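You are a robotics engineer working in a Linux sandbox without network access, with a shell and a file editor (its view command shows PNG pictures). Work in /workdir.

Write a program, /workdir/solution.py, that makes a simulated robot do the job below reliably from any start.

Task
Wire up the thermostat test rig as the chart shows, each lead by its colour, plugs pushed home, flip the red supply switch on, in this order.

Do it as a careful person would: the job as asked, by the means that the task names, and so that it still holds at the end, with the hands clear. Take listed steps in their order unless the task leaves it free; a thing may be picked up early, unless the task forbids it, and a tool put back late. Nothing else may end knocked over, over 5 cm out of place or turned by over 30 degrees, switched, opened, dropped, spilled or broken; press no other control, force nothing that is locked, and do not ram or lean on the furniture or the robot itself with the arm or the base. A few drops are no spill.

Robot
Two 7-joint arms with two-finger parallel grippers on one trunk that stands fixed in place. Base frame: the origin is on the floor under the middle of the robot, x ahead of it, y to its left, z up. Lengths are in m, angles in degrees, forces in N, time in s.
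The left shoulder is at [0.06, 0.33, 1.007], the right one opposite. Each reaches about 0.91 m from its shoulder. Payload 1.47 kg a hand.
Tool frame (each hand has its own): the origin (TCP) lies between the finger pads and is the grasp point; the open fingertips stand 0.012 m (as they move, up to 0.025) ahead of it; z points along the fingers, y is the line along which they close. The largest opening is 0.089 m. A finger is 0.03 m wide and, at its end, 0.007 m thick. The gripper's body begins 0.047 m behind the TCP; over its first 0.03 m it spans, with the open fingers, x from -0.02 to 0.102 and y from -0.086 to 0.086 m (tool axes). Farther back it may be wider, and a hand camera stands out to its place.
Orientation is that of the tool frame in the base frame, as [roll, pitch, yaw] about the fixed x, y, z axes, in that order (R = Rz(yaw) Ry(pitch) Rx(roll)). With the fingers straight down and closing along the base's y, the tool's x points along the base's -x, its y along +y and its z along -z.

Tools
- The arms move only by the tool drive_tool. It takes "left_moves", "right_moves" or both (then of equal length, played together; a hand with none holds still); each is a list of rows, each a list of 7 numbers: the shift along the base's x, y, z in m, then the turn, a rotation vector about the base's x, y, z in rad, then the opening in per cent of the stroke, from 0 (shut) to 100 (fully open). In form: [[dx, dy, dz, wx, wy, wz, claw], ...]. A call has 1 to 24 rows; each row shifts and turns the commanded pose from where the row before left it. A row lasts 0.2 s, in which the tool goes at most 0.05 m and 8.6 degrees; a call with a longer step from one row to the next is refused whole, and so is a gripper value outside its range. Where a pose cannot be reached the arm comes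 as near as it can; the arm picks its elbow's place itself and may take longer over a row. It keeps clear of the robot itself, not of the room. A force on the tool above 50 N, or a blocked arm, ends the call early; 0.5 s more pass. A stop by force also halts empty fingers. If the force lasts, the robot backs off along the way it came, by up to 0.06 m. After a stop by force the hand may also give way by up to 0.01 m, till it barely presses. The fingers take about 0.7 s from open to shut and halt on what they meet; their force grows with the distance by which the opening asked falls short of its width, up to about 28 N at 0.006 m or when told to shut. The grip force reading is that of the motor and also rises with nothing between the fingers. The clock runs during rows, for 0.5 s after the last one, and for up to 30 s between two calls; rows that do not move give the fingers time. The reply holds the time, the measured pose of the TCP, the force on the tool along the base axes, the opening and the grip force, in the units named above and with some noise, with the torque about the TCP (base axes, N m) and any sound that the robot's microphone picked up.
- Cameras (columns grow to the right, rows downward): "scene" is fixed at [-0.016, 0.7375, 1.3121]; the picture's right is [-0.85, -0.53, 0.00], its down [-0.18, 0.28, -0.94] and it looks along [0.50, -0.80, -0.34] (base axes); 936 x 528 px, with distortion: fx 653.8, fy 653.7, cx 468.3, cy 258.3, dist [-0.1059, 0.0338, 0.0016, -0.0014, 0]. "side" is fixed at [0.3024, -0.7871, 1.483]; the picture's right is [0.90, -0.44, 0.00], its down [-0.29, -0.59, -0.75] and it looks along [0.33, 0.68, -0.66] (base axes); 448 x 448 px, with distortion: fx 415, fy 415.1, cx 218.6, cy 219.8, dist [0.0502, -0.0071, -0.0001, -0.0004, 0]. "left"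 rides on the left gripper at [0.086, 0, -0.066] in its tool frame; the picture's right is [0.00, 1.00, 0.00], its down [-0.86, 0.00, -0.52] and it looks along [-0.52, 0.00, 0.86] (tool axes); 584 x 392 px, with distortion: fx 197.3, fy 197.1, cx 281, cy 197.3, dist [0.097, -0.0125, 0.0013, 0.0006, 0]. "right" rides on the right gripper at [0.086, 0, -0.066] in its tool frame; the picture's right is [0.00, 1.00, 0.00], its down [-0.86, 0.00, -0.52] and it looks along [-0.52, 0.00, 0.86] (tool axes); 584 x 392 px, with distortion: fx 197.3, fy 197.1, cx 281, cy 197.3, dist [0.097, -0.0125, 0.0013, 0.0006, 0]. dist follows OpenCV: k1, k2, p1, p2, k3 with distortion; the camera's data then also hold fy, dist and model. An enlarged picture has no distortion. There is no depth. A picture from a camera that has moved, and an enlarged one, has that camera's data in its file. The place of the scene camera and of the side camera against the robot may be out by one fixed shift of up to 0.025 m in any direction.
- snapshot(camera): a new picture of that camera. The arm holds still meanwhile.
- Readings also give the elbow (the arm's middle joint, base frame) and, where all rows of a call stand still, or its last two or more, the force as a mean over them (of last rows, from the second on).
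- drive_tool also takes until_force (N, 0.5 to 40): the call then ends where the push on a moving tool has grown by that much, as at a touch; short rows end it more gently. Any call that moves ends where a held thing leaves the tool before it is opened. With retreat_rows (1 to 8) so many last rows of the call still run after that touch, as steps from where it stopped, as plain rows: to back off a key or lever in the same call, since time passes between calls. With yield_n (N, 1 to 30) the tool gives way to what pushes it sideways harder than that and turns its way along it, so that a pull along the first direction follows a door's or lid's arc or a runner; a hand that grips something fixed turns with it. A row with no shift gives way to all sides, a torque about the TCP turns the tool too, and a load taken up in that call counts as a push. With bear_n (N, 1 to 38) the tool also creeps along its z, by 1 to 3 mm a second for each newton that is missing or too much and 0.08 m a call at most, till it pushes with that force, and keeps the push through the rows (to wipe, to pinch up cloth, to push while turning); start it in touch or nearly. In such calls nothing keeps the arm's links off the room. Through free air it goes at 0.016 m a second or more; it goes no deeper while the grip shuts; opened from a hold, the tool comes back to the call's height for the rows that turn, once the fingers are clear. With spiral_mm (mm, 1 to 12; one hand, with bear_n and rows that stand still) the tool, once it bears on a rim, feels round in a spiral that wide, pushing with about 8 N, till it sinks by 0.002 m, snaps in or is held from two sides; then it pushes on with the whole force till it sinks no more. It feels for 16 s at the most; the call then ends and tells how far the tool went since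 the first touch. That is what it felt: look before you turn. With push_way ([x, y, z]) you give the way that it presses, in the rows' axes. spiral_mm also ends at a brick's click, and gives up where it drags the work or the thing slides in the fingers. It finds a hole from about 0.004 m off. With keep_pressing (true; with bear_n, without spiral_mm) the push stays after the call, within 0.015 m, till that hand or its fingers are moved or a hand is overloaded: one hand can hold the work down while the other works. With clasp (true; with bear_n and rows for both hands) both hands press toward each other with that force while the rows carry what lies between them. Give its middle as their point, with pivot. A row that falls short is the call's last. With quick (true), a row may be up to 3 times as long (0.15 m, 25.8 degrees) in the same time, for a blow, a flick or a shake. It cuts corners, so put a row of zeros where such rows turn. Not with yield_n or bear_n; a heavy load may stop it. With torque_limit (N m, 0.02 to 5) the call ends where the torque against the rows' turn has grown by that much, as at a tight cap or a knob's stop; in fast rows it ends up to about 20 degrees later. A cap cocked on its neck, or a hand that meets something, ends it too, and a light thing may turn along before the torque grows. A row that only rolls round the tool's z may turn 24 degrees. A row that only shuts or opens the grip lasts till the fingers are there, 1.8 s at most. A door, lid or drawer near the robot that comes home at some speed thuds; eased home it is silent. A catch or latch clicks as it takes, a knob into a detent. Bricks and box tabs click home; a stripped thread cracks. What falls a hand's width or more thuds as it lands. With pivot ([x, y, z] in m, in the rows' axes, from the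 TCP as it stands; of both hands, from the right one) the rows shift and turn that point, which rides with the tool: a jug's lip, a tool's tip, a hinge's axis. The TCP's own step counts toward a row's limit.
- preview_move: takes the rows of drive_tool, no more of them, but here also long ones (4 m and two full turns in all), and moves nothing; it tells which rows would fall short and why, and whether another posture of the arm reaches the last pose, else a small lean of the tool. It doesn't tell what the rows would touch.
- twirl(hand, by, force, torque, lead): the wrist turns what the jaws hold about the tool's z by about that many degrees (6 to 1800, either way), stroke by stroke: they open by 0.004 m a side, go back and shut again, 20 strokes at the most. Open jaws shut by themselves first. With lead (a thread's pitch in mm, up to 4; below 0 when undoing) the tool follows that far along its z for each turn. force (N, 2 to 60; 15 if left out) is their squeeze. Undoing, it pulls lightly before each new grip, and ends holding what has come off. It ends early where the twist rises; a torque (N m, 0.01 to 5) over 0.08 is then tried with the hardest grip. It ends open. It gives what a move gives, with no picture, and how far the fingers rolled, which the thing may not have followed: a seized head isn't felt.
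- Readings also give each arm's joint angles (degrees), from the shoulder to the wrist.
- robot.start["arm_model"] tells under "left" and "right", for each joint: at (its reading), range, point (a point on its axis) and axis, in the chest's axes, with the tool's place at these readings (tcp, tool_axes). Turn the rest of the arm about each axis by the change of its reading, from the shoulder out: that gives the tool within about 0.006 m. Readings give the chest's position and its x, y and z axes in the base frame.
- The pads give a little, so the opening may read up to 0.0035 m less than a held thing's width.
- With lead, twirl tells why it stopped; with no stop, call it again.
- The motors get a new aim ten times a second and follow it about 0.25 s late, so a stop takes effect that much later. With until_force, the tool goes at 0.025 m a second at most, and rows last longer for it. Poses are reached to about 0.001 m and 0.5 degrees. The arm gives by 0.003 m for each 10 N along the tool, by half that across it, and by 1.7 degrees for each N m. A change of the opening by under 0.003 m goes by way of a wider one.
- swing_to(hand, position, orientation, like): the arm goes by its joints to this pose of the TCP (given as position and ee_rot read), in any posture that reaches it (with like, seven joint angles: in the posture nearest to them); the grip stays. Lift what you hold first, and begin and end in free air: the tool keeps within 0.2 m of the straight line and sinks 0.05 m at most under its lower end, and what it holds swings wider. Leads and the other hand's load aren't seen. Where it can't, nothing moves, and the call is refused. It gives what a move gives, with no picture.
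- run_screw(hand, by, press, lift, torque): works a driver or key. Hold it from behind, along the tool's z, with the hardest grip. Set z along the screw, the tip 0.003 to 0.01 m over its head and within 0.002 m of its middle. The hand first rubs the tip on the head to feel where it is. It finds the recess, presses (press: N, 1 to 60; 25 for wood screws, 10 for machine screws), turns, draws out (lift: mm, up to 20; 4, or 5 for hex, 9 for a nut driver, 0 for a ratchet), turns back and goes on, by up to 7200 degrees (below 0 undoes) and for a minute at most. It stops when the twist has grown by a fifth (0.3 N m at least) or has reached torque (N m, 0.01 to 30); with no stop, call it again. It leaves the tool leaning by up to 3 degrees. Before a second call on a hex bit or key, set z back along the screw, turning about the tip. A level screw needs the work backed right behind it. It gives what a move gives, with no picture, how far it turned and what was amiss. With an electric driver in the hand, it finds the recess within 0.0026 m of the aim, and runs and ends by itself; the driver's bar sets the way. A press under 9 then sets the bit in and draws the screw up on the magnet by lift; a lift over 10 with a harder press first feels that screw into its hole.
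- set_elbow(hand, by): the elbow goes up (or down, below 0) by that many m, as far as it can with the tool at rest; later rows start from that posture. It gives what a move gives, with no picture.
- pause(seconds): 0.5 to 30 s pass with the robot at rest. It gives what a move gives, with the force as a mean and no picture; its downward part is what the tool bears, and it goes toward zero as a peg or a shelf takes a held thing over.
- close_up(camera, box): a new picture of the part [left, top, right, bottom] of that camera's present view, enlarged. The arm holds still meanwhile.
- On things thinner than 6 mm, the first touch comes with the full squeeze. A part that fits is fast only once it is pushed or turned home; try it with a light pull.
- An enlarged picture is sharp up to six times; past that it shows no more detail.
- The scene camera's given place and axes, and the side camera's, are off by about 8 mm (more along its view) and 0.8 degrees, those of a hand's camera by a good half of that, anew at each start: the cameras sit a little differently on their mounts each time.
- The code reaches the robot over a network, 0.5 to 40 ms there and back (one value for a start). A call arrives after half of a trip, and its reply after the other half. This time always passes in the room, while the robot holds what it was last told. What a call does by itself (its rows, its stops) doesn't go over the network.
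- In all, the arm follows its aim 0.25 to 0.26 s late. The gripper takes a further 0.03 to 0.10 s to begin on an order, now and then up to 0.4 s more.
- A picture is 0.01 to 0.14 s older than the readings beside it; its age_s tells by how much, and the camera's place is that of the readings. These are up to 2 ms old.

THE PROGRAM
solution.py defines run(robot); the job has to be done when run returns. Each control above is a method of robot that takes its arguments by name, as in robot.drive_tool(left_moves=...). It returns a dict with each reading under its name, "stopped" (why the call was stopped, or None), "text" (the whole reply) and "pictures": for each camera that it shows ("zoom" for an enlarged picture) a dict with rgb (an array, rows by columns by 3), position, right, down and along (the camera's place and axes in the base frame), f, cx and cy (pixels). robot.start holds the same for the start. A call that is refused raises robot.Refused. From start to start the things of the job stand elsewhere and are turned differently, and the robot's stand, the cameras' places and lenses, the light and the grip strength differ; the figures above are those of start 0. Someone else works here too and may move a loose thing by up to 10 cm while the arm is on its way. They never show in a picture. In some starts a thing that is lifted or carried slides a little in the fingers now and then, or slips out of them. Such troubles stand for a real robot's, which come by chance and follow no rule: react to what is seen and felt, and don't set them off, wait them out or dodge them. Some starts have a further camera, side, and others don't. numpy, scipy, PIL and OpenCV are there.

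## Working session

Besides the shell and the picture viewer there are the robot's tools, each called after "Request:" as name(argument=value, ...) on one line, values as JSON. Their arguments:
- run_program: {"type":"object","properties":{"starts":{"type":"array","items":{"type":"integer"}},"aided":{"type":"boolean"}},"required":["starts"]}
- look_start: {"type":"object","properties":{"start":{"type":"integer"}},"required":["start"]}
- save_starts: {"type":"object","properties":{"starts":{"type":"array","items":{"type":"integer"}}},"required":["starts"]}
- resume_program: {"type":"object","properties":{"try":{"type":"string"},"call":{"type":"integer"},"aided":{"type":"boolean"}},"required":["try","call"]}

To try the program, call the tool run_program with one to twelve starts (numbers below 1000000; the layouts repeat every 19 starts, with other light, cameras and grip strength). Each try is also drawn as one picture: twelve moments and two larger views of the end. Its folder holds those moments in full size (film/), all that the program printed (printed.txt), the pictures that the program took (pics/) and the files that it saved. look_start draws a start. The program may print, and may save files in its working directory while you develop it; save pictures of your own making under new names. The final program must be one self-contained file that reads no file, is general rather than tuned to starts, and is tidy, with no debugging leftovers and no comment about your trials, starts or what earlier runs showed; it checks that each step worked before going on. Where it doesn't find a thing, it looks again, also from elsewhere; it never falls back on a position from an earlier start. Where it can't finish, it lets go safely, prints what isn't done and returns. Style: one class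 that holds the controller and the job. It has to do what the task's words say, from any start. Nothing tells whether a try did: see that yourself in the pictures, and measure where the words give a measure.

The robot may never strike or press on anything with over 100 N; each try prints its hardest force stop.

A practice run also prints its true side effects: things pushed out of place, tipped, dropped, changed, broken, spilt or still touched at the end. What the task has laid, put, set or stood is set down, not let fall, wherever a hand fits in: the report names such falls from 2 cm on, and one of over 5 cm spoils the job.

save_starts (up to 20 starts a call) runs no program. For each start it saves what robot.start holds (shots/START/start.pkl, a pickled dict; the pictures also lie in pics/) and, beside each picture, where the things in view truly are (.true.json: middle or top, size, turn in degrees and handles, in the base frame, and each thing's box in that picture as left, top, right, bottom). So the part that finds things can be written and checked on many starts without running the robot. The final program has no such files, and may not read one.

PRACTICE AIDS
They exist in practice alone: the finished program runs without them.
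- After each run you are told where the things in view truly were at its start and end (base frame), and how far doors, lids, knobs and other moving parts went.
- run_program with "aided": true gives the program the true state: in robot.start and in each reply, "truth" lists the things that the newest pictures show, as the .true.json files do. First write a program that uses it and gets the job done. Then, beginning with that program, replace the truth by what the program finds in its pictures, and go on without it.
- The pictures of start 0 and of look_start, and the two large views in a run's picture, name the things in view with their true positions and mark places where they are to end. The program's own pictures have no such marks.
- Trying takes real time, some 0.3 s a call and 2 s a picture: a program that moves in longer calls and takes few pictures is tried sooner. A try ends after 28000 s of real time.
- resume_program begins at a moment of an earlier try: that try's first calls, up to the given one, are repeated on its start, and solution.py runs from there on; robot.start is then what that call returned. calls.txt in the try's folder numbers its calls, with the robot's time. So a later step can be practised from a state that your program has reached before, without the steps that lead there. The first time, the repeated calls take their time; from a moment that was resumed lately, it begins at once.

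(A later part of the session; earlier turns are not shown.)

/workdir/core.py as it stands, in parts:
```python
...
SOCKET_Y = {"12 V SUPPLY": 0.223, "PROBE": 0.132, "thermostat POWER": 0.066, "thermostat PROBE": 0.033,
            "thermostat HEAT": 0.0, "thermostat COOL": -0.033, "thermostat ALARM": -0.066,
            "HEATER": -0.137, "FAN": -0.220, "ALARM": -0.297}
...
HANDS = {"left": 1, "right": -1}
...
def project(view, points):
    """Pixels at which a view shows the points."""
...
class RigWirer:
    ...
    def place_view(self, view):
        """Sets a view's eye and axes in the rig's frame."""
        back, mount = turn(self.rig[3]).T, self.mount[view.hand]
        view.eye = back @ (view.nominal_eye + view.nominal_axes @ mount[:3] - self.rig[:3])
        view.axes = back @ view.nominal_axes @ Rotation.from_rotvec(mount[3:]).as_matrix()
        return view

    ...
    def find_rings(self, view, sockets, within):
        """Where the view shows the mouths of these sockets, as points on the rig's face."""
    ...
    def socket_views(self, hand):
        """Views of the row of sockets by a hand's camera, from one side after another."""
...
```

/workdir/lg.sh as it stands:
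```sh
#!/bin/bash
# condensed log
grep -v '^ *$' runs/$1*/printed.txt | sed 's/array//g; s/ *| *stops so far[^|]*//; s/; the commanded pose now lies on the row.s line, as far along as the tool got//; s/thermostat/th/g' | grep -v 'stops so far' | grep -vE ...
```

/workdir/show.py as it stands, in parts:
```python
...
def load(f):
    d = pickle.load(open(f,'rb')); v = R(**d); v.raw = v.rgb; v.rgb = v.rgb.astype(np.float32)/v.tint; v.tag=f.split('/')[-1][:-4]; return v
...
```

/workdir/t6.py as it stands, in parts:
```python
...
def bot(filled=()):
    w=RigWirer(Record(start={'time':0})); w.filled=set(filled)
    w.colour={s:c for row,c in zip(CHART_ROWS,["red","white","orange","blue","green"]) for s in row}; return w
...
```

```bash
cd /workdir; X='mouth|chart|grips|plan to|survey|rig |cable shift'; echo == 35; ./lg.sh 015_start35 "$X" 190 | awk '/taking the orange plug for th HEAT/,/taking the red/' ; ./lg.sh 015_start35 "$X" 190 | grep -E 'seating|heard: pop|caught' | tail -22; echo == 37; ./lg.sh 015_start37 "mouth|chart|rig " 250 | grep -B14 -A12 -E '50|blocked' | grep -B14 -A12 'stopped in row.*[0-9][0-9] N\|above\|limit' | head -60
```

```text
== 35
[ 186.9 s] taking the orange plug for th HEAT with the right hand
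     v031_examine orange at [-151.2  163.8  -40.4] shift [ 0.3  0.4 -0.3] turn [ 2.6 -1.4  2.3] rise 0.5 sup 0.99 0.98
    closed True width 0.0124 off [0.4 0.5 0.2] [-0.1  0.  -0.2] F [0.5, -0.2, 0.1] grip 27.6
     v032_check_hold orange at [-39.3   1.9   0.3] shift [ 1.   1.1 -0.1] turn [-0.   1.4  0.6] rise -1.4 sup 0.95 1.00
      >> 222.8 push heard: snap | stopped in row 15 (right hand): FORCE
    push True went [12.6 -0.6 -0.5] F [-1.7, -1.7, 0.4] w 0.0124 j [ 36.  51. -35.  78.  31.  56. 176.]
     v033_seating orange at [-14.3   0.1  -0. ] shift [ 0.7  0.1 -0. ] turn [-2.   0.1  0.3] rise -0.1 sup 1.00 1.00
[ 226.8 s] the orange plug is home in th HEAT
      >> 238.3 travel left hand out of reach, approached as far as the arm can: row 11 (row 11: the arm is stretched; short by 0.044 m and 6.0 degrees)
    end for 12 V SUPPLY snare 0.0 [] plug (([-49.9, 244.2]), 1.35, 0.97)
[ 238.3 s] taking the red plug for 12 V SUPPLY with the left hand
     v021_seating green at [-14.4 -65.9  -0. ] shift [ 0.6  0.1 -0. ] turn [-0.3  0.1 -0.1] rise -0.1 sup 0.97 0.88
     v027_seating blue at [-14.7 -32.7  -0. ] shift [ 0.3  0.3 -0. ] turn [2.3 0.  0.1] rise -0.0 sup 1.00 1.00
     v033_seating orange at [-14.3   0.1  -0. ] shift [ 0.7  0.1 -0. ] turn [-2.   0.1  0.3] rise -0.1 sup 1.00 1.00
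     v039_seating red at [-15.1 222.9  -0. ] shift [-0.1 -0.1 -0. ] turn [ 2.   0.1 -0.4] rise -0.1 sup 1.00 1.00
     v049_seating red at [-13.8  66.1   0. ] shift [1.2 0.1 0. ] turn [-0.2 -0.   0. ] rise 0.0 sup 1.00 1.00
     v055_seating white at [-14.5 131.9   0. ] shift [ 0.5 -0.1  0. ] turn [-2.7  0.  -0.6] rise -0.0 sup 1.00 1.00
[ 461.6 s] the lead is caught
     v068_seating orange at [ -14.7 -136.7   -0. ] shift [ 0.3  0.3 -0. ] turn [-1.  0.  0.] rise -0.0 sup 1.00 1.00
     v074_seating white at [-15.   33.4  -0. ] shift [ 0.   0.4 -0. ] turn [-0.8  0.  -0.5] rise -0.0 sup 1.00 1.00
     v085_seating blue at [ -14.2 -220.    -0. ] shift [ 0.8  0.  -0. ] turn [0.1 0.1 0.6] rise -0.1 sup 1.00 1.00
     v091_seating green at [ -14.1 -296.9   -0. ] shift [ 0.9  0.1 -0. ] turn [-1.5  0.1 -0.3] rise -0.1 sup 0.99 0.94
     v092_seating red at [-15.5 222.9  -0. ] shift [-0.5 -0.1 -0. ] turn [ 2.7  0.1 -0.7] rise -0.1 sup 1.00 1.00
     v093_seating white at [-14.5 132.4  -0. ] shift [ 0.5  0.4 -0. ] turn [-1.9  0.  -0.5] rise -0.0 sup 1.00 1.00
     v094_seating red at [-14.2  66.8   0. ] shift [0.8 0.8 0. ] turn [ 1.5  0.1 -0.5] rise -0.1 sup 1.00 1.00
     v095_seating white at [-15.2  33.6  -0. ] shift [-0.2  0.6 -0. ] turn [-0.8  0.1 -0.5] rise -0.1 sup 1.00 1.00
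     v096_seating orange at [-16.5   1.2  -0. ] shift [-1.5  1.2 -0. ] turn [ 0.1  0.1 -1. ] rise -0.1 sup 0.97 1.00
     v097_seating blue at [-14.7 -32.5  -0. ] shift [ 0.3  0.5 -0. ] turn [ 1.8  0.1 -0.1] rise -0.1 sup 1.00 1.00
     v098_seating green at [-14.2 -65.4  -0. ] shift [ 0.8  0.6 -0. ] turn [ 1.5  0.1 -0.2] rise -0.1 sup 1.00 1.00
     v099_seating orange at [ -14.8 -136.9   -0. ] shift [ 0.2  0.1 -0. ] turn [0.1 0.1 0.4] rise -0.1 sup 1.00 1.00
     v100_seating blue at [ -14.4 -219.8   -0. ] shift [ 0.6  0.2 -0. ] turn [0.1 0.1 0.3] rise -0.1 sup 1.00 1.00
     v101_seating green at [ -14.2 -296.5   -0. ] shift [ 0.8  0.5 -0. ] turn [-1.6  0.1 -0.4] rise -0.1 sup 0.99 0.94
== 37
```

```bash
cd /workdir && ./lg.sh 015_start52 'mouth|chart|rig |check_hold|_seating|cable shift' 200 | awk '1; /plug for th POWER/{exit}' | cut -c1-200
```

```text
  survey v016 t=57.6 try 0: r L450 (-89,-287,-88) (-125,148,103); o L450 (-130,-188,-87) (-56,236,94); g L450 (-174,247,84) (-194,-194,-88); b L444 (-42,-203,-83) (-100,230,105); w L450 (-242,-289,-88
    end for th ALARM snare 0.0 [] plug (([-173.9,  246.5]), 1.37, 0.96)
    grips 14 least hindrance 0.0
    plan to [-40. -66.   0.] ('right', {'pitch': 5.0, 'gap': 0.023, 'lift': 0.001, 'lean': 0.0, 'nose': 0.004, 'hold': 0.678, 'hindrance': 0.0, 'firm': 1.0, 'cost': 0.12}, 'yaw', -276)
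[  65.1 s] taking the green plug for th ALARM with the right hand
     v019_examine green at [-171.5  245.4  -39. ] shift [-0.9 -2.5  1. ] turn [ 1.2 -0.1  5.5] rise -1.5 sup 0.23 0.14
[  73.5 s] the green plug is not where it was
  survey v020 t=85.3 try 1: r L450 (-89,-287,-90) (-127,147,105); o L444 (-59,235,96) (-131,-188,-88); g L444 (-194,-194,-89) (-176,245,85); b L444 (-103,228,107) (-43,-203,-84); w L444 (-238,150,92) 
    end for th ALARM snare 0.0 [] plug (([-176.4,  245. ]), 1.36, 0.97)
    grips 14 least hindrance 0.0
    draws 35 [(([-178.8,  192.4]), -92, ([-201.9,  165.9])), (([-173.3,  132.2]), -90, ([-147.5,  106.4]))]
[  85.3 s] drawing the green lead into the open with the left hand
    closed True width 0.0031 off [-0.9  0.   1.2] [-0.1  0.2  0.1] F [0.1, -0.1, -0.4] grip 26.9
    lower from [-202.5  165.4   19.9] w 0.0031 F [-0.3, -0.1, -0.7]
  survey v024 t=115.5 try 2: r L450 (-89,-287,-88) (-127,147,103); o L450 (-131,-188,-86) (-58,236,94); g L444 (-197,219,86) (-194,-221,-87); b L444 (-42,-202,-80) (-102,229,104); w L444 (-242,-289,-8
    end for th ALARM snare 0.0 [] plug (([-196.8,  219. ]), 1.39, 0.92)
    grips 14 least hindrance 0.0
    plan to [-40. -66.   0.] ('right', {'pitch': 5.0, 'gap': 0.023, 'lift': 0.001, 'lean': 0.0, 'nose': 0.004, 'hold': 0.683, 'hindrance': 0.0, 'firm': 1.0, 'cost': 0.12}, 'yaw', -274)
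[ 123.4 s] taking the green plug for th ALARM with the right hand
     v027_examine green at [-202.8  220.5  -40.4] shift [1.1 6.1 0.1] turn [6.5 0.5 5.1] rise -2.1 sup 0.81 0.58
    closed True width 0.0123 off [0.1 0.6 1.1] [ 0.1 -0.3  0.2] F [0.1, -0.2, -0.4] grip 26.4
      >> 164.6 push heard: snap | stopped in row 18 (right hand): FORCE
    push True went [15.   0.1 -1.5] F [-2.7, -1.7, -2.2] w 0.0123 j [ 43.  42. -39.  94.  32.  50. 173.]
[ 168.3 s] the green plug is home in th ALARM
  survey v030 t=179.2 try 0: r L450 (-89,-286,-88) (-126,148,102); o L444 (-131,-188,-86) (-58,236,94); g L438 (-180,-323,-60); b L444 (-102,229,105) (-43,-202,-82); w L444 (-237,149,83) (-243,-288,-8
    end for th COOL snare 0.0 [] plug (([-101.8,  229.2]), 1.33, 0.94)
    grips 14 least hindrance 0.0
    plan to [-40. -33.   0.] ('right', {'pitch': 5.0, 'gap': 0.023, 'lift': 0.001, 'lean': 0.0, 'nose': 0.004, 'hold': 0.683, 'hindrance': 0.0, 'firm': 1.0, 'cost': 0.12}, 'yaw', -255)
[ 186.4 s] taking the blue plug for th COOL with the right hand
     v033_examine blue at [-100.3  233.3  -44.9] shift [ 3.8 -2.1 -4.9] turn [-0.4  4.2  3. ] rise -6.8 sup 0.14 0.19
[ 194.1 s] the blue plug is not where it was
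  survey v034 t=205.8 try 1: r L444 (-90,-285,-89) (-127,147,105); o L444 (-132,-187,-88) (-60,234,95); g L426 (-180,-322,-61); b L444 (-44,-201,-84) (-103,228,106); w L444 (-243,-286,-87) (-238,148,8
    end for th COOL snare 0.0 [] plug (([-103. ,  227.7]), 1.38, 0.93)
    grips 14 least hindrance 0.0
    draws 35 [(([-84.6, 181.4]), -70, ([-75., 146.])), (([-40.8,   7.1]), -81, ([-75. , -32.4]))]
[ 205.8 s] drawing the blue lead into the open with the left hand
    closed True width 0.0032 off [-0.  -0.2  0. ] [0.2 0.4 0. ] F [0.7, -0.3, -0.3] grip 26.9
    lower from [-76.7 145.7  20.2] w 0.0032 F [-0.2, 0.2, -0.1]
  survey v038 t=236.3 try 2: r L450 (-88,-287,-86) (-124,148,106); o L450 (-130,-186,-93) (-54,244,90); g L444 (-179,-324,-58); b L444 (-42,-233,-94) (-85,196,106); w L450 (-237,150,83) (-242,-289,-83
    end for th COOL snare 0.0 [] plug (([-84.8, 196.2]), 1.2, 0.94)
    grips 14 least hindrance 0.0
    plan to [-40. -33.   0.] ('right', {'pitch': 5.0, 'gap': 0.018, 'lift': 0.001, 'lean': 0.0, 'nose': 0.004, 'hold': 0.667, 'hindrance': 0.133, 'firm': 1.0, 'cost': 0.453}, 'yaw', -254)
[ 243.6 s] taking the blue plug for th COOL with the right hand
     v041_examine blue at [-84.3 200.2 -44.9] shift [ 3.9 -1.6 -4.4] turn [0.4 3.6 5.9] rise -7.8 sup 0.08 0.14
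[ 251.2 s] the blue plug is not where it was
  survey v043 t=266.9 try 3: r L450 (-91,-286,-87) (-126,147,107); o L444 (-132,-186,-94) (-56,243,90); g L438 (-181,-323,-61); b L444 (-46,-233,-95) (-87,195,109); w L456 (-239,149,85) (-244,-295,-86
    end for th COOL snare 0.0 [] plug (([-87.2, 194.9]), 1.3, 0.94)
    grips 14 least hindrance 0.0
    draws 19 [(([-40. , 104.7]), -68, ([-201.9,    7.2])), (([-36.5,  95.2]), -75, ([-201.9,  -12.6]))]
    plan to [-40. -33.   0.] ('right', {'pitch': 5.0, 'gap': 0.018, 'lift': 0.001, 'lean': 0.0, 'nose': 0.004, 'hold': 0.667, 'hindrance': 0.033, 'firm': 1.0, 'cost': 0.353}, 'yaw', -251)
[ 275.1 s] taking the blue plug for th COOL with the right hand
     v046_examine blue at [-90.5 195.3 -38. ] shift [1.3 2.8 2.5] turn [-6.1  5.7 -2.1] rise -8.3 sup 0.29 0.42
[ 282.8 s] the blue plug is not where it was
  survey v047 t=293.0 try 4: r L450 (-88,-286,-87) (-124,148,106); o L450 (-130,-187,-94) (-54,244,90); g L438 (-179,-324,-60); b L444 (-43,-233,-94) (-85,195,109); w L444 (-243,-289,-85) (-237,149,83
    end for th COOL snare 0.0 [] plug (([-85.2, 195.2]), 1.31, 0.91)
    grips 14 least hindrance 0.0
    draws 15 [(([-37.1, 103.4]), -69, ([-201.9,    7.2])), (([-33.7,  93.9]), -76, ([-201.9,  -12.6]))]
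    plan to [-40. -33.   0.] ('right', {'pitch': 5.0, 'gap': 0.023, 'lift': 0.001, 'lean': 0.0, 'nose': 0.004, 'hold': 0.667, 'hindrance': 0.15, 'firm': 1.0, 'cost': 0.27}, 'yaw', -251)
[ 300.6 s] taking the blue plug for th COOL with the right hand
     v050_examine blue at [-86.1 193.1 -39.4] shift [-1.7  1.5  0.8] turn [ 2.6  2.7 -6.3] rise -4.6 sup 0.13 0.05
[ 307.5 s] the blue plug is not where it was
  survey v051 t=318.7 try 5: r L444 (-126,147,108) (-90,-284,-88); o L444 (-56,243,91) (-132,-185,-94); g L426 (-180,-322,-61); b L444 (-46,-232,-96) (-87,195,112); w L444 (-244,-286,-88) (-238,149,87
    end for th COOL snare 0.0 [] plug (([-86.9, 194.5]), 1.37, 0.96)
    grips 14 least hindrance 0.0
    draws 19 [(([-40.5, 104.7]), -67, ([-201.9,    7.2])), (([-37. ,  95.3]), -74, ([-201.9,  -12.6]))]
    plan to [-40. -33.   0.] ('right', {'pitch': 5.0, 'gap': 0.023, 'lift': 0.001, 'lean': 0.0, 'nose': 0.004, 'hold': 0.667, 'hindrance': 0.0, 'firm': 1.0, 'cost': 0.12}, 'yaw', -248)
[ 326.6 s] taking the blue plug for th COOL with the right hand
     v054_examine blue at [-90.9 195.8 -40.3] shift [2.6 3.2 0.3] turn [-7.8  1.5 -8. ] rise -1.4 sup 0.25 0.49
[ 333.5 s] the blue plug is not where it was
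  survey v055 t=344.6 try 6: r L450 (-88,-287,-87) (-125,148,105); o L450 (-130,-187,-94) (-54,244,90); g L444 (-179,-324,-57); b L444 (-43,-233,-94) (-86,195,107); w L450 (-237,149,83) (-242,-289,-83
    end for th COOL snare 0.0 [] plug (([-85.5, 195.4]), 1.2, 0.94)
    grips 14 least hindrance 0.0
    draws 15 [(([-37.6, 104.6]), -69, ([-201.9,    7.2])), (([-34.2,  95.2]), -76, ([-201.9,  -12.6]))]
    plan to [-40. -33.   0.] ('right', {'pitch': 5.0, 'gap': 0.018, 'lift': 0.001, 'lean': 0.0, 'nose': 0.004, 'hold': 0.683, 'hindrance': 0.153, 'firm': 1.0, 'cost': 0.473}, 'yaw', -253)
[ 352.2 s] taking the blue plug for th COOL with the right hand
     v058_examine blue at [-89.3 195.4 -37.9] shift [1.  3.5 2.3] turn [-9.1  0.9 -1.2] rise -5.1 sup 0.16 0.27
[ 360.7 s] the blue plug is not where it was
  survey v060 t=377.0 try 7: r L450 (-90,-285,-87) (-126,147,107); o L444 (-132,-186,-94) (-56,243,90); g L438 (-181,-322,-61); b L444 (-46,-233,-94) (-87,195,109); w L450 (-238,149,86) (-244,-295,-86
    end for th COOL snare 0.0 [] plug (([-87. , 194.9]), 1.3, 0.93)
    grips 14 least hindrance 0.0
    draws 19 [(([-39.6, 104.8]), -69, ([-201.9,    7.2])), (([-36.5,  95.1]), -77, ([-201.9,  -12.6]))]
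    plan to [-40. -33.   0.] ('right', {'pitch': 5.0, 'gap': 0.018, 'lift': 0.001, 'lean': 0.0, 'nose': 0.004, 'hold': 0.667, 'hindrance': 0.04, 'firm': 1.0, 'cost': 0.36}, 'yaw', -251)
[ 385.4 s] taking the blue plug for th COOL with the right hand
     v063_examine blue at [-90.9 194.4 -37.6] shift [0.8 3.7 3. ] turn [-8.9  3.2 -0.2] rise -6.2 sup 0.31 0.42
[ 393.1 s] the blue plug is not where it was
  survey v064 t=403.8 try 0: r L444 (-90,-286,-87) (-126,147,107); o L444 (-131,-187,-94) (-56,243,90); g L438 (-180,-324,-60); b L444 (-44,-233,-94) (-87,194,109); w L444 (-239,148,83) (-244,-288,-84
    end for th HEAT snare 0.0 [] plug (([-56.2, 242.5]), 1.37, 1.0)
    grips 11 least hindrance 0.0
    plan to [-40.   0.   0.] ('left', {'pitch': 18.0, 'gap': 0.018, 'lift': 0.001, 'lean': -6.0, 'nose': 0.004, 'hold': 0.306, 'hindrance': 0.0, 'firm': 1.0, 'cost': 2.287}, 'yaw', 90)
[ 403.8 s] taking the orange plug for th HEAT with the left hand
     v067_examine orange at [-59.6 242.6 -37.1] shift [-0.   3.1  3.1] turn [-15.    4.9  -2.2] rise -7.4 sup 0.26 0.35
[ 414.2 s] the orange plug is not where it was
  survey v068 t=419.2 try 1: r L444 (-125,147,109) (-89,-285,-88); o L444 (-131,-185,-94) (-55,243,91); g L426 (-179,-322,-61); b L444 (-45,-232,-96) (-86,194,112); w L450 (-237,148,88) (-243,-295,-87
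    end for th HEAT snare 0.0 [] plug (([-55.1, 242.6]), 1.38, 1.0)
    grips 10 least hindrance 0.0
    draws 32 [(([-50.6, 170.3]), -83, ([-129.4,   86.6])), (([-68.5,  95.2]), -119, ([-183.8,   27.1]))]
[ 419.2 s] drawing the orange lead into the open with the left hand
    closed True width 0.0 off [-0.7  0.7  1.1] [ 0.4 -0.1 -0.1] F [-0.9, -0.3, 0.5] grip 19.5
  survey v071 t=439.7 try 2: r L450 (-90,-286,-86) (-125,147,105); o L450 (-131,-186,-93) (-55,244,90); g L444 (-180,-323,-58); b L444 (-44,-233,-94) (-86,196,107); w L444 (-243,-288,-83) (-238,149,83
    end for th HEAT snare 0.0 [] plug (([-54.9, 243.7]), 1.26, 1.0)
    grips 11 least hindrance 0.0
    plan to [-40.   0.   0.] ('right', {'pitch': 5.0, 'gap': 0.018, 'lift': 0.001, 'lean': -6.0, 'nose': 0.004, 'hold': 0.561, 'hindrance': 0.0, 'firm': 1.0, 'cost': 0.733}, 'yaw', -270)
[ 447.0 s] taking the orange plug for th HEAT with the right hand
     v074_examine orange at [-55.4 243.8 -40.4] shift [ 0.1  0.5 -0.2] turn [-1.2 -1.   3.5] rise -2.5 sup 0.08 0.24
[ 456.5 s] the orange plug is not where it was
  survey v076 t=472.7 try 3: r L444 (-91,-285,-87) (-126,146,107); o L444 (-132,-186,-93) (-57,242,89); g L438 (-181,-322,-61); b L444 (-46,-232,-94) (-87,194,109); w L450 (-238,148,85) (-244,-295,-86
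    end for th HEAT snare 0.0 [] plug (([-56.6, 242.2]), 1.35, 1.0)
    grips 11 least hindrance 0.0
    draws 30 [(([-69.6,  96.2]), -120, ([-201.9,   46.9])), (([-74.4,  87.3]), -115, ([-183.8,  -12.6]))]
[ 480.8 s] drawing the orange lead into the open with the left hand
    closed True width 0.0015 off [ 0.7 -0.1  0.3] [-0.2  0.2  0.1] F [-0.2, 0.1, 0.9] grip 26.5
    lower from [-201.6   45.5   18.9] w 0.0015 F [-0.8, 0.2, -0.4]
  survey v080 t=510.2 try 4: r L450 (-83,-298,-63) (-196,110,67); o L444 (-133,-218,-59) (-110,172,47); g L438 (-179,-323,-59); b L444 (-156,172,132) (-44,-234,-94); w L444 (-243,-288,-85) (-238,149,8
    end for th HEAT snare 0.0 [] plug (([-109.8,  172.4]), 1.36, 0.99)
    grips 14 least hindrance 0.0
    plan to [-40.   0.   0.] ('right', {'pitch': 5.0, 'gap': 0.023, 'lift': 0.001, 'lean': 0.0, 'nose': 0.004, 'hold': 0.689, 'hindrance': 0.0, 'firm': 1.0, 'cost': 0.12}, 'yaw', 47)
[ 516.8 s] taking the orange plug for th HEAT with the right hand
     v083_examine orange at [-115.   172.5  -39.9] shift [-3.5  3.9  0. ] turn [0.1 0.3 1.9] rise -0.9 sup 0.99 0.98
    closed True width 0.0125 off [ 0.9  1.1 -0.9] [ 0.  -0.1  0. ] F [-0.6, -1.1, -0.2] grip 27.0
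      >> 547.9 push heard: snap
    push True went [14.7  0.3 -1.7] F [-2.2, 1.2, -3.2] w 0.0125 j [ -10.   41.   34.   96.  -36.   44. -139.]
[ 552.7 s] the orange plug is home in th HEAT
  survey v086 t=559.2 try 0: r L444 (-83,-299,-64) (-215,106,92); o L438 (-134,-221,-58); g L438 (-180,-324,-59); b L444 (-137,102,146) (-43,-280,-101); w L444 (-243,-288,-84) (-238,149,83)
    end for 12 V SUPPLY snare 0.0 [] plug (([-214.7,  106.2]), 1.35, 0.92)
    grips 14 least hindrance 0.0
    plan to [-40. 223.   0.] ('left', {'pitch': 5.0, 'gap': 0.023, 'lift': 0.001, 'lean': 0.0, 'nose': 0.004, 'hold': 0.689, 'hindrance': 0.0, 'firm': 1.0, 'cost': 0.12}, 'yaw', 92)
[ 559.2 s] taking the red plug for 12 V SUPPLY with the left hand
     v089_examine red at [-219.3  109.1  -39.9] shift [3.  4.5 0.4] turn [3.4 3.5 4.6] rise -4.2 sup 0.90 0.91
    closed True width 0.0124 off [ 0.8 -0.   1.6] [0.  0.2 0.2] F [0.4, 1.0, -0.7] grip 27.2
      >> 593.5 push heard: snap | stopped in row 16 (left hand): FORCE
    push True went [13.2 -0.   0. ] F [-1.4, 1.0, -0.9] w 0.0124 j [  21.   40.    3.   89.   -8.   44. -151.]
[ 597.4 s] the red plug is home in 12 V SUPPLY
  survey v092 t=602.9 try 0: r L456 (-151,-136,-76); o L432 (-181,-69,-90); g L444 (-191,-305,-75); b L450 (-46,-280,-103) (-138,101,146); w L450 (-241,148,83) (-246,-290,-84)
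    end for th POWER snare 0.09 [] plug (([-151.2, -136.3]), 1.38, 0.96)
    grips 14 least hindrance 0.0
    draws 18 [(([-160.4,   40.7]), 78, ([-75. , 205.5])), (([-162.9,   30.9]), 74, ([-75. , 205.5]))]
[ 610.3 s] drawing the red lead into the open with the left hand
      >> 618.1 close_on stopped in row 9 (left hand): FORCE
    closed True width 0.0033 off [ 0.  -0.2  2.4] [-0.   0.1  0. ] F [-0.1, 0.5, 0.4] grip 26.8
    lower from [-75.6 206.   20.1] w 0.0033 F [0.0, -1.4, -0.3]
  survey v096 t=644.0 try 1: r L288 (-121,14,-90); o L420 (-193,-14,-87); g L432 (-204,-265,-67); b L444 (-46,-280,-105) (-136,103,138); w L450 (-246,-290,-87) (-241,148,86)
    end for th POWER snare 0.0 [] plug (([-121.5,   14.3]), 1.39, 1.0)
    grips 14 least hindrance 0.02
    plan to [-40.  66.   0.] ('right', {'pitch': 5.0, 'gap': 0.023, 'lift': 0.001, 'lean': 0.0, 'nose': 0.004, 'hold': 0.672, 'hindrance': 0.12, 'firm': 1.0, 'cost': 0.24}, 'yaw', -90)
[ 644.0 s] taking the red plug for th POWER with the right hand
```

```bash
cd /workdir && for s in 30 33 34 35 36 37 38 29 32 49 52 40; do echo -n "$s"; ./lg.sh 015_start$s 'zzz' 200 | grep '  rig'; done; python3 show.py 015_start52 'examine' 4 0.66 18 66
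```

```text
30    rig [ 0.6298 -0.0944  0.7866  0.1912] [('left', ([ -0.1,   0.7, -10.4]), ([ 0.11, -0.23, -0.13])), ('right', ([ 0.7, -1.3,  7.6]), ([-0.14,  0.31, -0.03]))] pics 14
33    rig [ 0.6794 -0.1452  0.7858 -0.0297] [('left', ([-3.4,  4.1, -1.9]), ([ 0.34, -0.26,  0.3 ])), ('right', ([ 0.3,  3.1, -1.8]), ([-0.29, -0.01,  0.  ]))] pics 14
34    rig [ 0.6294 -0.0954  0.7855 -0.0996] [('left', ([-0.4,  0.6,  4.8]), ([ 0.59, -0.25, -0.15])), ('right', ([ 0.1, -1.8, -3. ]), ([ 0.12, -0.12,  0.42]))] pics 14
35    rig [ 0.7299 -0.1946  0.7862 -0.0314] [('left', ([-0.4,  6.7,  1.3]), ([ 0.46,  0.09, -0.05])), ('right', ([-6.2, -1.5, -2.5]), ([-0.03, -0.14, -0.03]))] pics 14
36    rig [ 0.6297 -0.0946  0.7854  0.1362] [('left', ([-0.5, -0.2,  6.1]), ([-0.2 ,  0.65, -0.25])), ('right', ([0.3, 2.6, 1.5]), ([-0.19,  0.47, -0.32]))] pics 14
37    rig [ 0.6294  0.0049  0.7861 -0.059 ] [('left', ([ 1.4,  0.7, -0.7]), ([-0.03, -0.1 , -0.3 ])), ('right', ([-2.9, -1.4,  2.8]), ([-0.12,  0.11,  0.38]))] pics 14
38    rig [ 0.7302 -0.1946  0.7872 -0.2305] [('left', ([ 0.6, -0.5,  3. ]), ([-0.73, -0.1 , -0.32])), ('right', ([-1. , -2. ,  5.6]), ([-0.73, -0.73,  0.36]))] pics 14
29    rig [ 0.6299 -0.0451  0.7866  0.0028] [('left', ([-0.5, -2.9,  7.5]), ([ 0.06, -0.43,  0.04])), ('right', ([-2.7, -0.5,  3.7]), ([-0.1 ,  0.07, -0.3 ]))] pics 14
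32    rig [ 0.6801 -0.0952  0.7872 -0.0403] [('left', ([  8.8,  -0.7, -10.9]), ([-0.45, -0.04,  0.36])), ('right', ([ 3.1, -4. ,  0.4]), ([ 0.17, -0.2 ,  0.03]))] pics 14
49    rig [ 0.6298 -0.0952  0.7863 -0.0085] [('left', ([2.7, 3.2, 7.4]), ([-0.06, -0.1 ,  0.08])), ('right', ([-0.6,  3. , -3.4]), ([-0.53, -0.39, -0.26]))] pics 14
52    rig [ 0.6808 -0.1446  0.787  -0.2762] [('left', ([-0.5,  1.9, 12.5]), ([-1.12, -0.1 ,  0.04])), ('right', ([-0.7,  2.8,  4. ]), ([-0.14, -0.63, -0.41]))] pics 14
40    rig [ 0.6797 -0.1445  0.7862  0.0066] [('left', ([-0.3, -2.8, -2.4]), ([-0.42, -0.06,  0.13])), ('right', ([-0.7, -3. ,  0.4]), ([-0.06, -0.31,  0.03]))] pics 14
19 (258, 385, 3)
```

View /workdir/view/a.png

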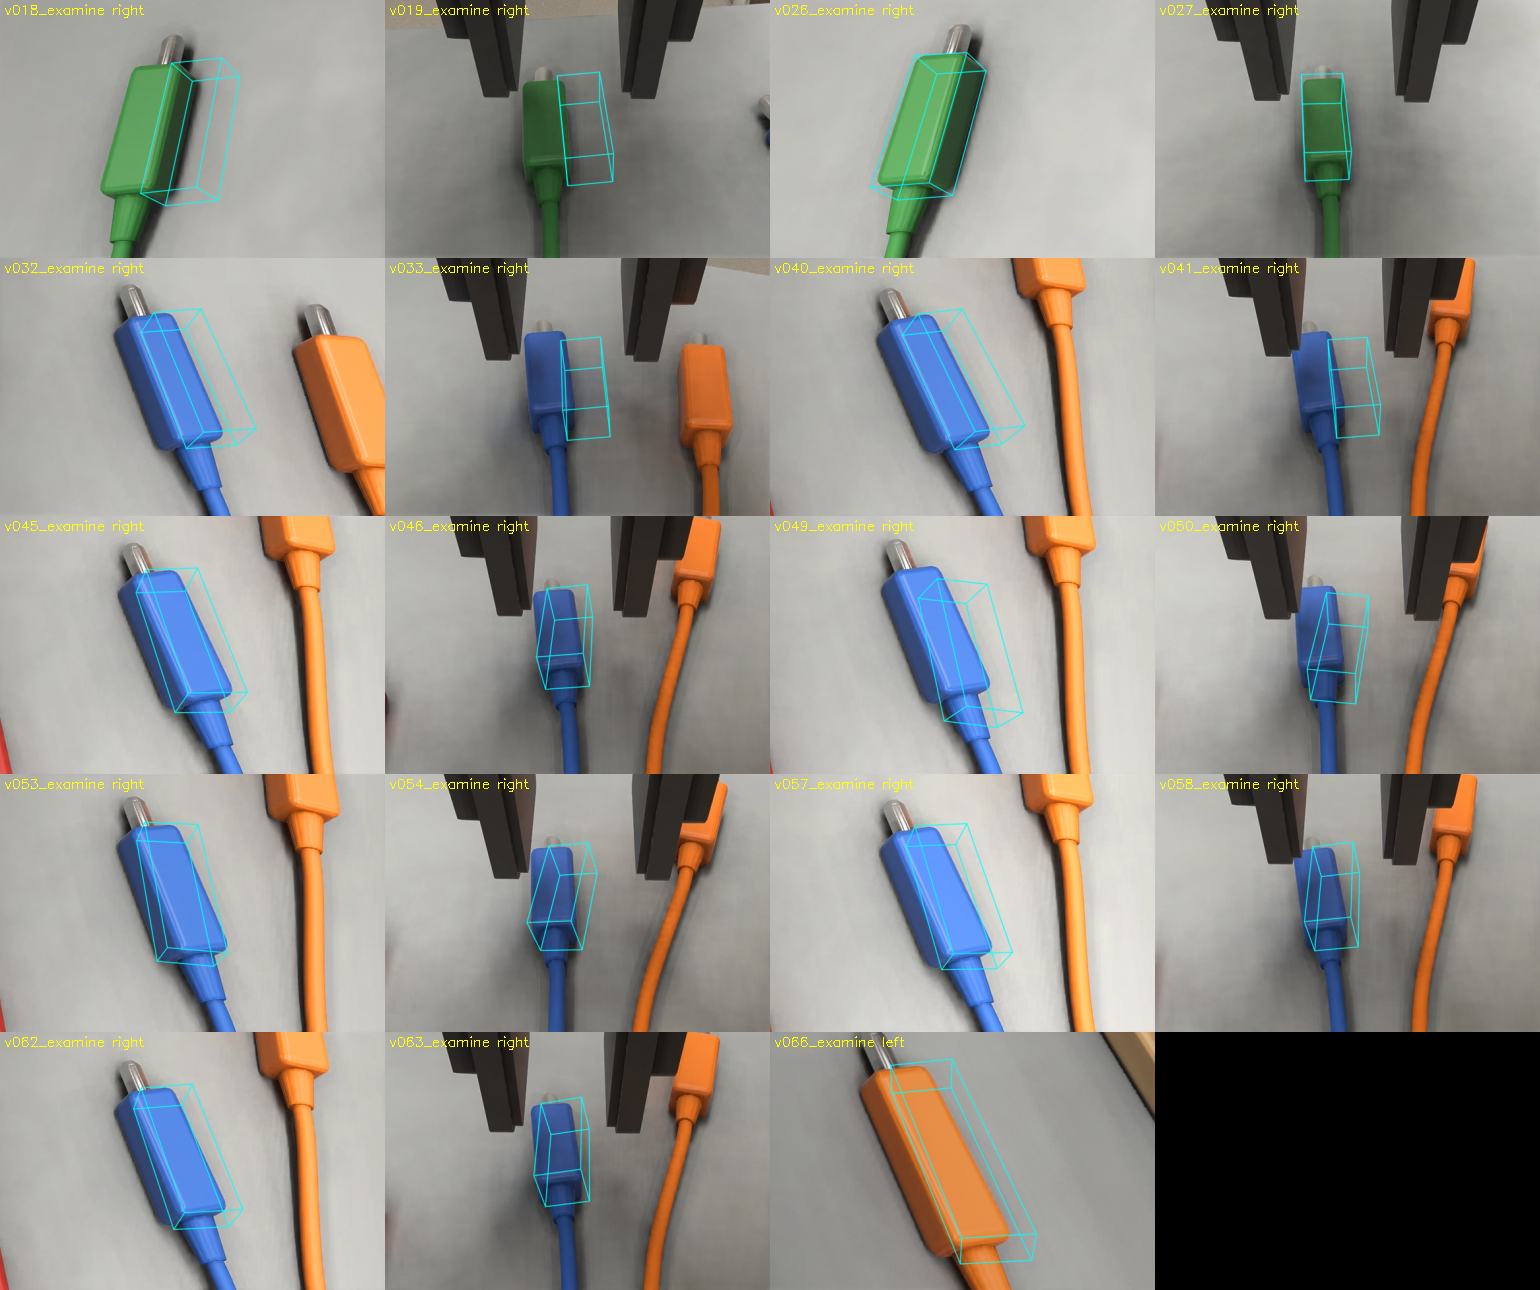

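```bash
cd /workdir && cat > t15.py <<'EOF'
import sys, re, glob, pickle
from t6 import *
from multiprocessing import Pool
def cal(d, verbose=False):
    rig,mount,tint=pickle.load(open(d+'/cal.pk','rb'))
    w=bot(); w.rig=rig.copy(); w.mount={h:m.copy() for h,m in mount.items()}
    S=[]
    for f in sorted(glob.glob(d+'/v*socket_views.pkl')):
        v=load(f); w.place_view(v); r=w.find_rings(v,SOCKET_Y,0.007)
        if len(r)>=3: S.append((v,np.array([[0,SOCKET_Y[s],0] for s in r]),project(v,np.array(list(r.values()))),list(r)))
    return w,S
def one(d):
    w,S=cal(d); rough=w.rig.copy(); prior=np.array(([0.006]*3+[0.008]*3)*2+[0.02]*3+[3.0])
    def errors(x):
        w.mount,w.rig=dict(zip(HANDS,x[:12].reshape(2,6))),rough+x[12:]
        return np.concatenate([(project(w.place_view(v),s)-p).ravel()/v.focal[0]/0.0006 for v,s,p,_ in S]+[x/prior])
    r=least_squares(errors,np.r_[w.mount['left'],w.mount['right'],0,0,0,0],loss='soft_l1',x_scale=prior)
    e=errors(r.x); cov=np.linalg.inv(r.jac.T@r.jac); sd=np.sqrt(np.diag(cov))
    sh=[list(map(float,m.split())) for m in re.findall(r'_examine \w+ at \[.*?\] shift \[(.*?)\]',open(d+'/printed.txt').read())]
    sh=np.array(sh)
    return f"{d[5:]:12s} n {[len(s[3]) for s in S]} res med {np.median(np.abs(e[:-16])):.2f} p90 {np.percentile(np.abs(e[:-16]),90):.2f} max {np.abs(e[:-16]).max():.1f} yaw {w.rig[3]:.2f} sdL {np.r_[sd[:3]*1e3,np.degrees(sd[3:6])].round(2)} sdyaw {sd[15]:.2f} maxshift {np.abs(sh).max(0)}"
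if __name__=='__main__':
    np.set_printoptions(suppress=True,linewidth=200)
    with Pool(2) as p: print('\n'.join(p.map(one,sorted(glob.glob('runs/013*')+glob.glob('runs/015*')))))
EOF
python3 t15.py; python3 show.py 015_start52 'socket_views' 4 0.66
```

```text
013_start20  n [6, 5, 4, 5, 6, 6, 6, 6, 6, 6, 7, 7] res med 0.57 p90 2.04 max 4.1 yaw -0.13 sdL [0.19 0.26 0.15 0.05 0.04 0.04] sdyaw 0.05 maxshift [1.4 1.4 0.4]
013_start21  n [4, 4, 4, 6, 4, 5, 6, 6, 6, 6, 7, 7] res med 0.47 p90 1.51 max 2.2 yaw -0.02 sdL [0.24 0.32 0.15 0.07 0.05 0.04] sdyaw 0.05 maxshift [2.6 1.7 1.2]
013_start22  n [6, 6, 5, 5, 6, 6, 6, 6, 6, 6, 7, 7] res med 1.01 p90 5.24 max 22.6 yaw -0.28 sdL [0.22 0.32 0.16 0.07 0.06 0.05] sdyaw 0.05 maxshift [3.1 4.4 2.6]
013_start23  n [6, 5, 4, 5, 6, 6, 6, 5, 6, 6, 7, 7] res med 0.57 p90 1.65 max 3.8 yaw 0.16 sdL [0.19 0.27 0.14 0.06 0.04 0.04] sdyaw 0.04 maxshift [2.3 0.8 0.8]
013_start24  n [4, 4, 4, 6, 4, 5, 6, 6, 6, 6, 7, 7] res med 0.56 p90 1.89 max 4.5 yaw 0.16 sdL [0.39 0.37 0.18 0.08 0.1  0.05] sdyaw 0.06 maxshift [5.5 2.7 3.8]
013_start25  n [3, 3, 3, 5, 3, 4, 6, 6, 6, 6, 7, 7] res med 0.30 p90 0.86 max 2.0 yaw 0.19 sdL [0.28 0.37 0.18 0.08 0.07 0.04] sdyaw 0.05 maxshift [2.1 1.1 1.6]
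013_start26  n [6, 5, 4, 4, 6, 6, 6, 7, 6, 6, 7, 7] res med 0.61 p90 1.57 max 2.8 yaw -0.01 sdL [0.21 0.32 0.14 0.07 0.04 0.04] sdyaw 0.05 maxshift [4.1 2.7 0.7]
013_start27  n [4, 4, 4, 6, 4, 5, 6, 6, 6, 6, 7, 7] res med 0.92 p90 4.33 max 7.4 yaw 0.07 sdL [0.43 0.43 0.21 0.08 0.1  0.05] sdyaw 0.07 maxshift [2.6 1.1 1.4]
013_start28  n [6, 5, 5, 5, 6, 6, 6, 5, 6, 6, 7, 7] res med 0.39 p90 1.95 max 5.0 yaw 0.12 sdL [0.19 0.25 0.13 0.06 0.05 0.04] sdyaw 0.05 maxshift [2.2 1.7 4.7]
013_start30  n [6, 5, 5, 6, 6, 6, 6, 5, 6, 6, 7, 7] res med 0.72 p90 2.27 max 8.4 yaw 0.11 sdL [0.18 0.28 0.12 0.07 0.04 0.04] sdyaw 0.04 maxshift [4.2 2.5 0.9]
013_start31  n [6, 5, 5, 5, 6, 6, 6, 6, 6, 6, 7, 7] res med 0.73 p90 2.77 max 15.1 yaw -0.13 sdL [0.21 0.26 0.14 0.05 0.05 0.04] sdyaw 0.06 maxshift [1.3 2.6 1.2]
013_start33  n [4, 4, 4, 6, 5, 5, 6, 6, 6, 6, 7, 7] res med 0.92 p90 2.41 max 4.6 yaw 0.14 sdL [0.33 0.48 0.18 0.1  0.07 0.06] sdyaw 0.06 maxshift [5.9 1.4 1.5]
015_start29  n [5, 5, 5, 5, 6, 6, 6, 5, 6, 6, 7, 7] res med 0.89 p90 1.89 max 5.1 yaw 0.00 sdL [0.22 0.32 0.14 0.07 0.05 0.04] sdyaw 0.06 maxshift [4.2 1.4 0.5]
015_start30  n [6, 5, 6, 6, 6, 6, 6, 6, 6, 6, 7, 7] res med 1.01 p90 2.83 max 7.3 yaw 0.19 sdL [0.21 0.41 0.18 0.09 0.04 0.05] sdyaw 0.05 maxshift [3.8 1.3 2.3]
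015_start32  n [6, 4, 5, 6, 6, 6, 6, 6, 6, 6, 7, 7] res med 0.65 p90 1.93 max 10.2 yaw -0.01 sdL [0.2  0.27 0.15 0.06 0.04 0.04] sdyaw 0.05 maxshift [1.3 1.  1.6]
015_start33  n [4, 4, 4, 6, 5, 5, 6, 6, 6, 6, 7, 7] res med 0.51 p90 1.82 max 3.1 yaw -0.03 sdL [0.3  0.43 0.16 0.09 0.07 0.05] sdyaw 0.06 maxshift [5.5 2.1 2.1]
015_start34  n [6, 5, 4, 4, 6, 6, 6, 6, 6, 6, 7, 7] res med 0.54 p90 1.60 max 3.8 yaw -0.09 sdL [0.2  0.27 0.12 0.06 0.05 0.04] sdyaw 0.05 maxshift [2.  1.4 0.9]
015_start35  n [4, 3, 3, 5, 4, 4, 6, 7, 6, 6, 7, 7] res med 0.52 p90 1.92 max 3.4 yaw -0.03 sdL [0.29 0.44 0.17 0.1  0.07 0.05] sdyaw 0.05 maxshift [1.4 2.1 1.3]
015_start36  n [6, 5, 4, 5, 6, 6, 6, 6, 6, 6, 7, 7] res med 0.86 p90 3.53 max 8.6 yaw 0.14 sdL [0.22 0.33 0.17 0.08 0.05 0.05] sdyaw 0.06 maxshift [2.6 1.5 1.7]
015_start37  n [6, 6, 5, 5, 6, 7, 6, 5, 6, 6, 7, 7] res med 0.65 p90 1.51 max 4.3 yaw -0.08 sdL [0.18 0.26 0.12 0.05 0.04 0.04] sdyaw 0.05 maxshift [1.7 0.7 1.5]
015_start38  n [4, 3, 3, 4, 4, 4, 6, 5, 6, 6, 7, 7] res med 0.66 p90 1.72 max 4.5 yaw -0.23 sdL [0.39 0.51 0.24 0.12 0.09 0.05] sdyaw 0.06 maxshift [1.8 4.3 1.6]
015_start40  n [4, 4, 4, 4, 5, 5, 6, 6, 6, 6, 7, 7] res med 0.65 p90 1.46 max 3.2 yaw 0.01 sdL [0.32 0.41 0.16 0.09 0.07 0.05] sdyaw 0.06 maxshift [2.8 2.  2.2]
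015_start49  n [6, 5, 4, 5, 6, 6, 6, 6, 6, 6, 7, 7] res med 0.76 p90 2.56 max 7.2 yaw 0.02 sdL [0.22 0.28 0.16 0.06 0.05 0.05] sdyaw 0.05 maxshift [3.9 1.3 1.6]
015_start52  n [4, 4, 4, 6, 4, 5, 6, 6, 6, 6, 7, 7] res med 0.82 p90 3.34 max 9.1 yaw -0.26 sdL [0.34 0.49 0.18 0.13 0.08 0.06] sdyaw 0.06 maxshift [6.7 6.1 4.9]
12 (258, 385, 3)
```

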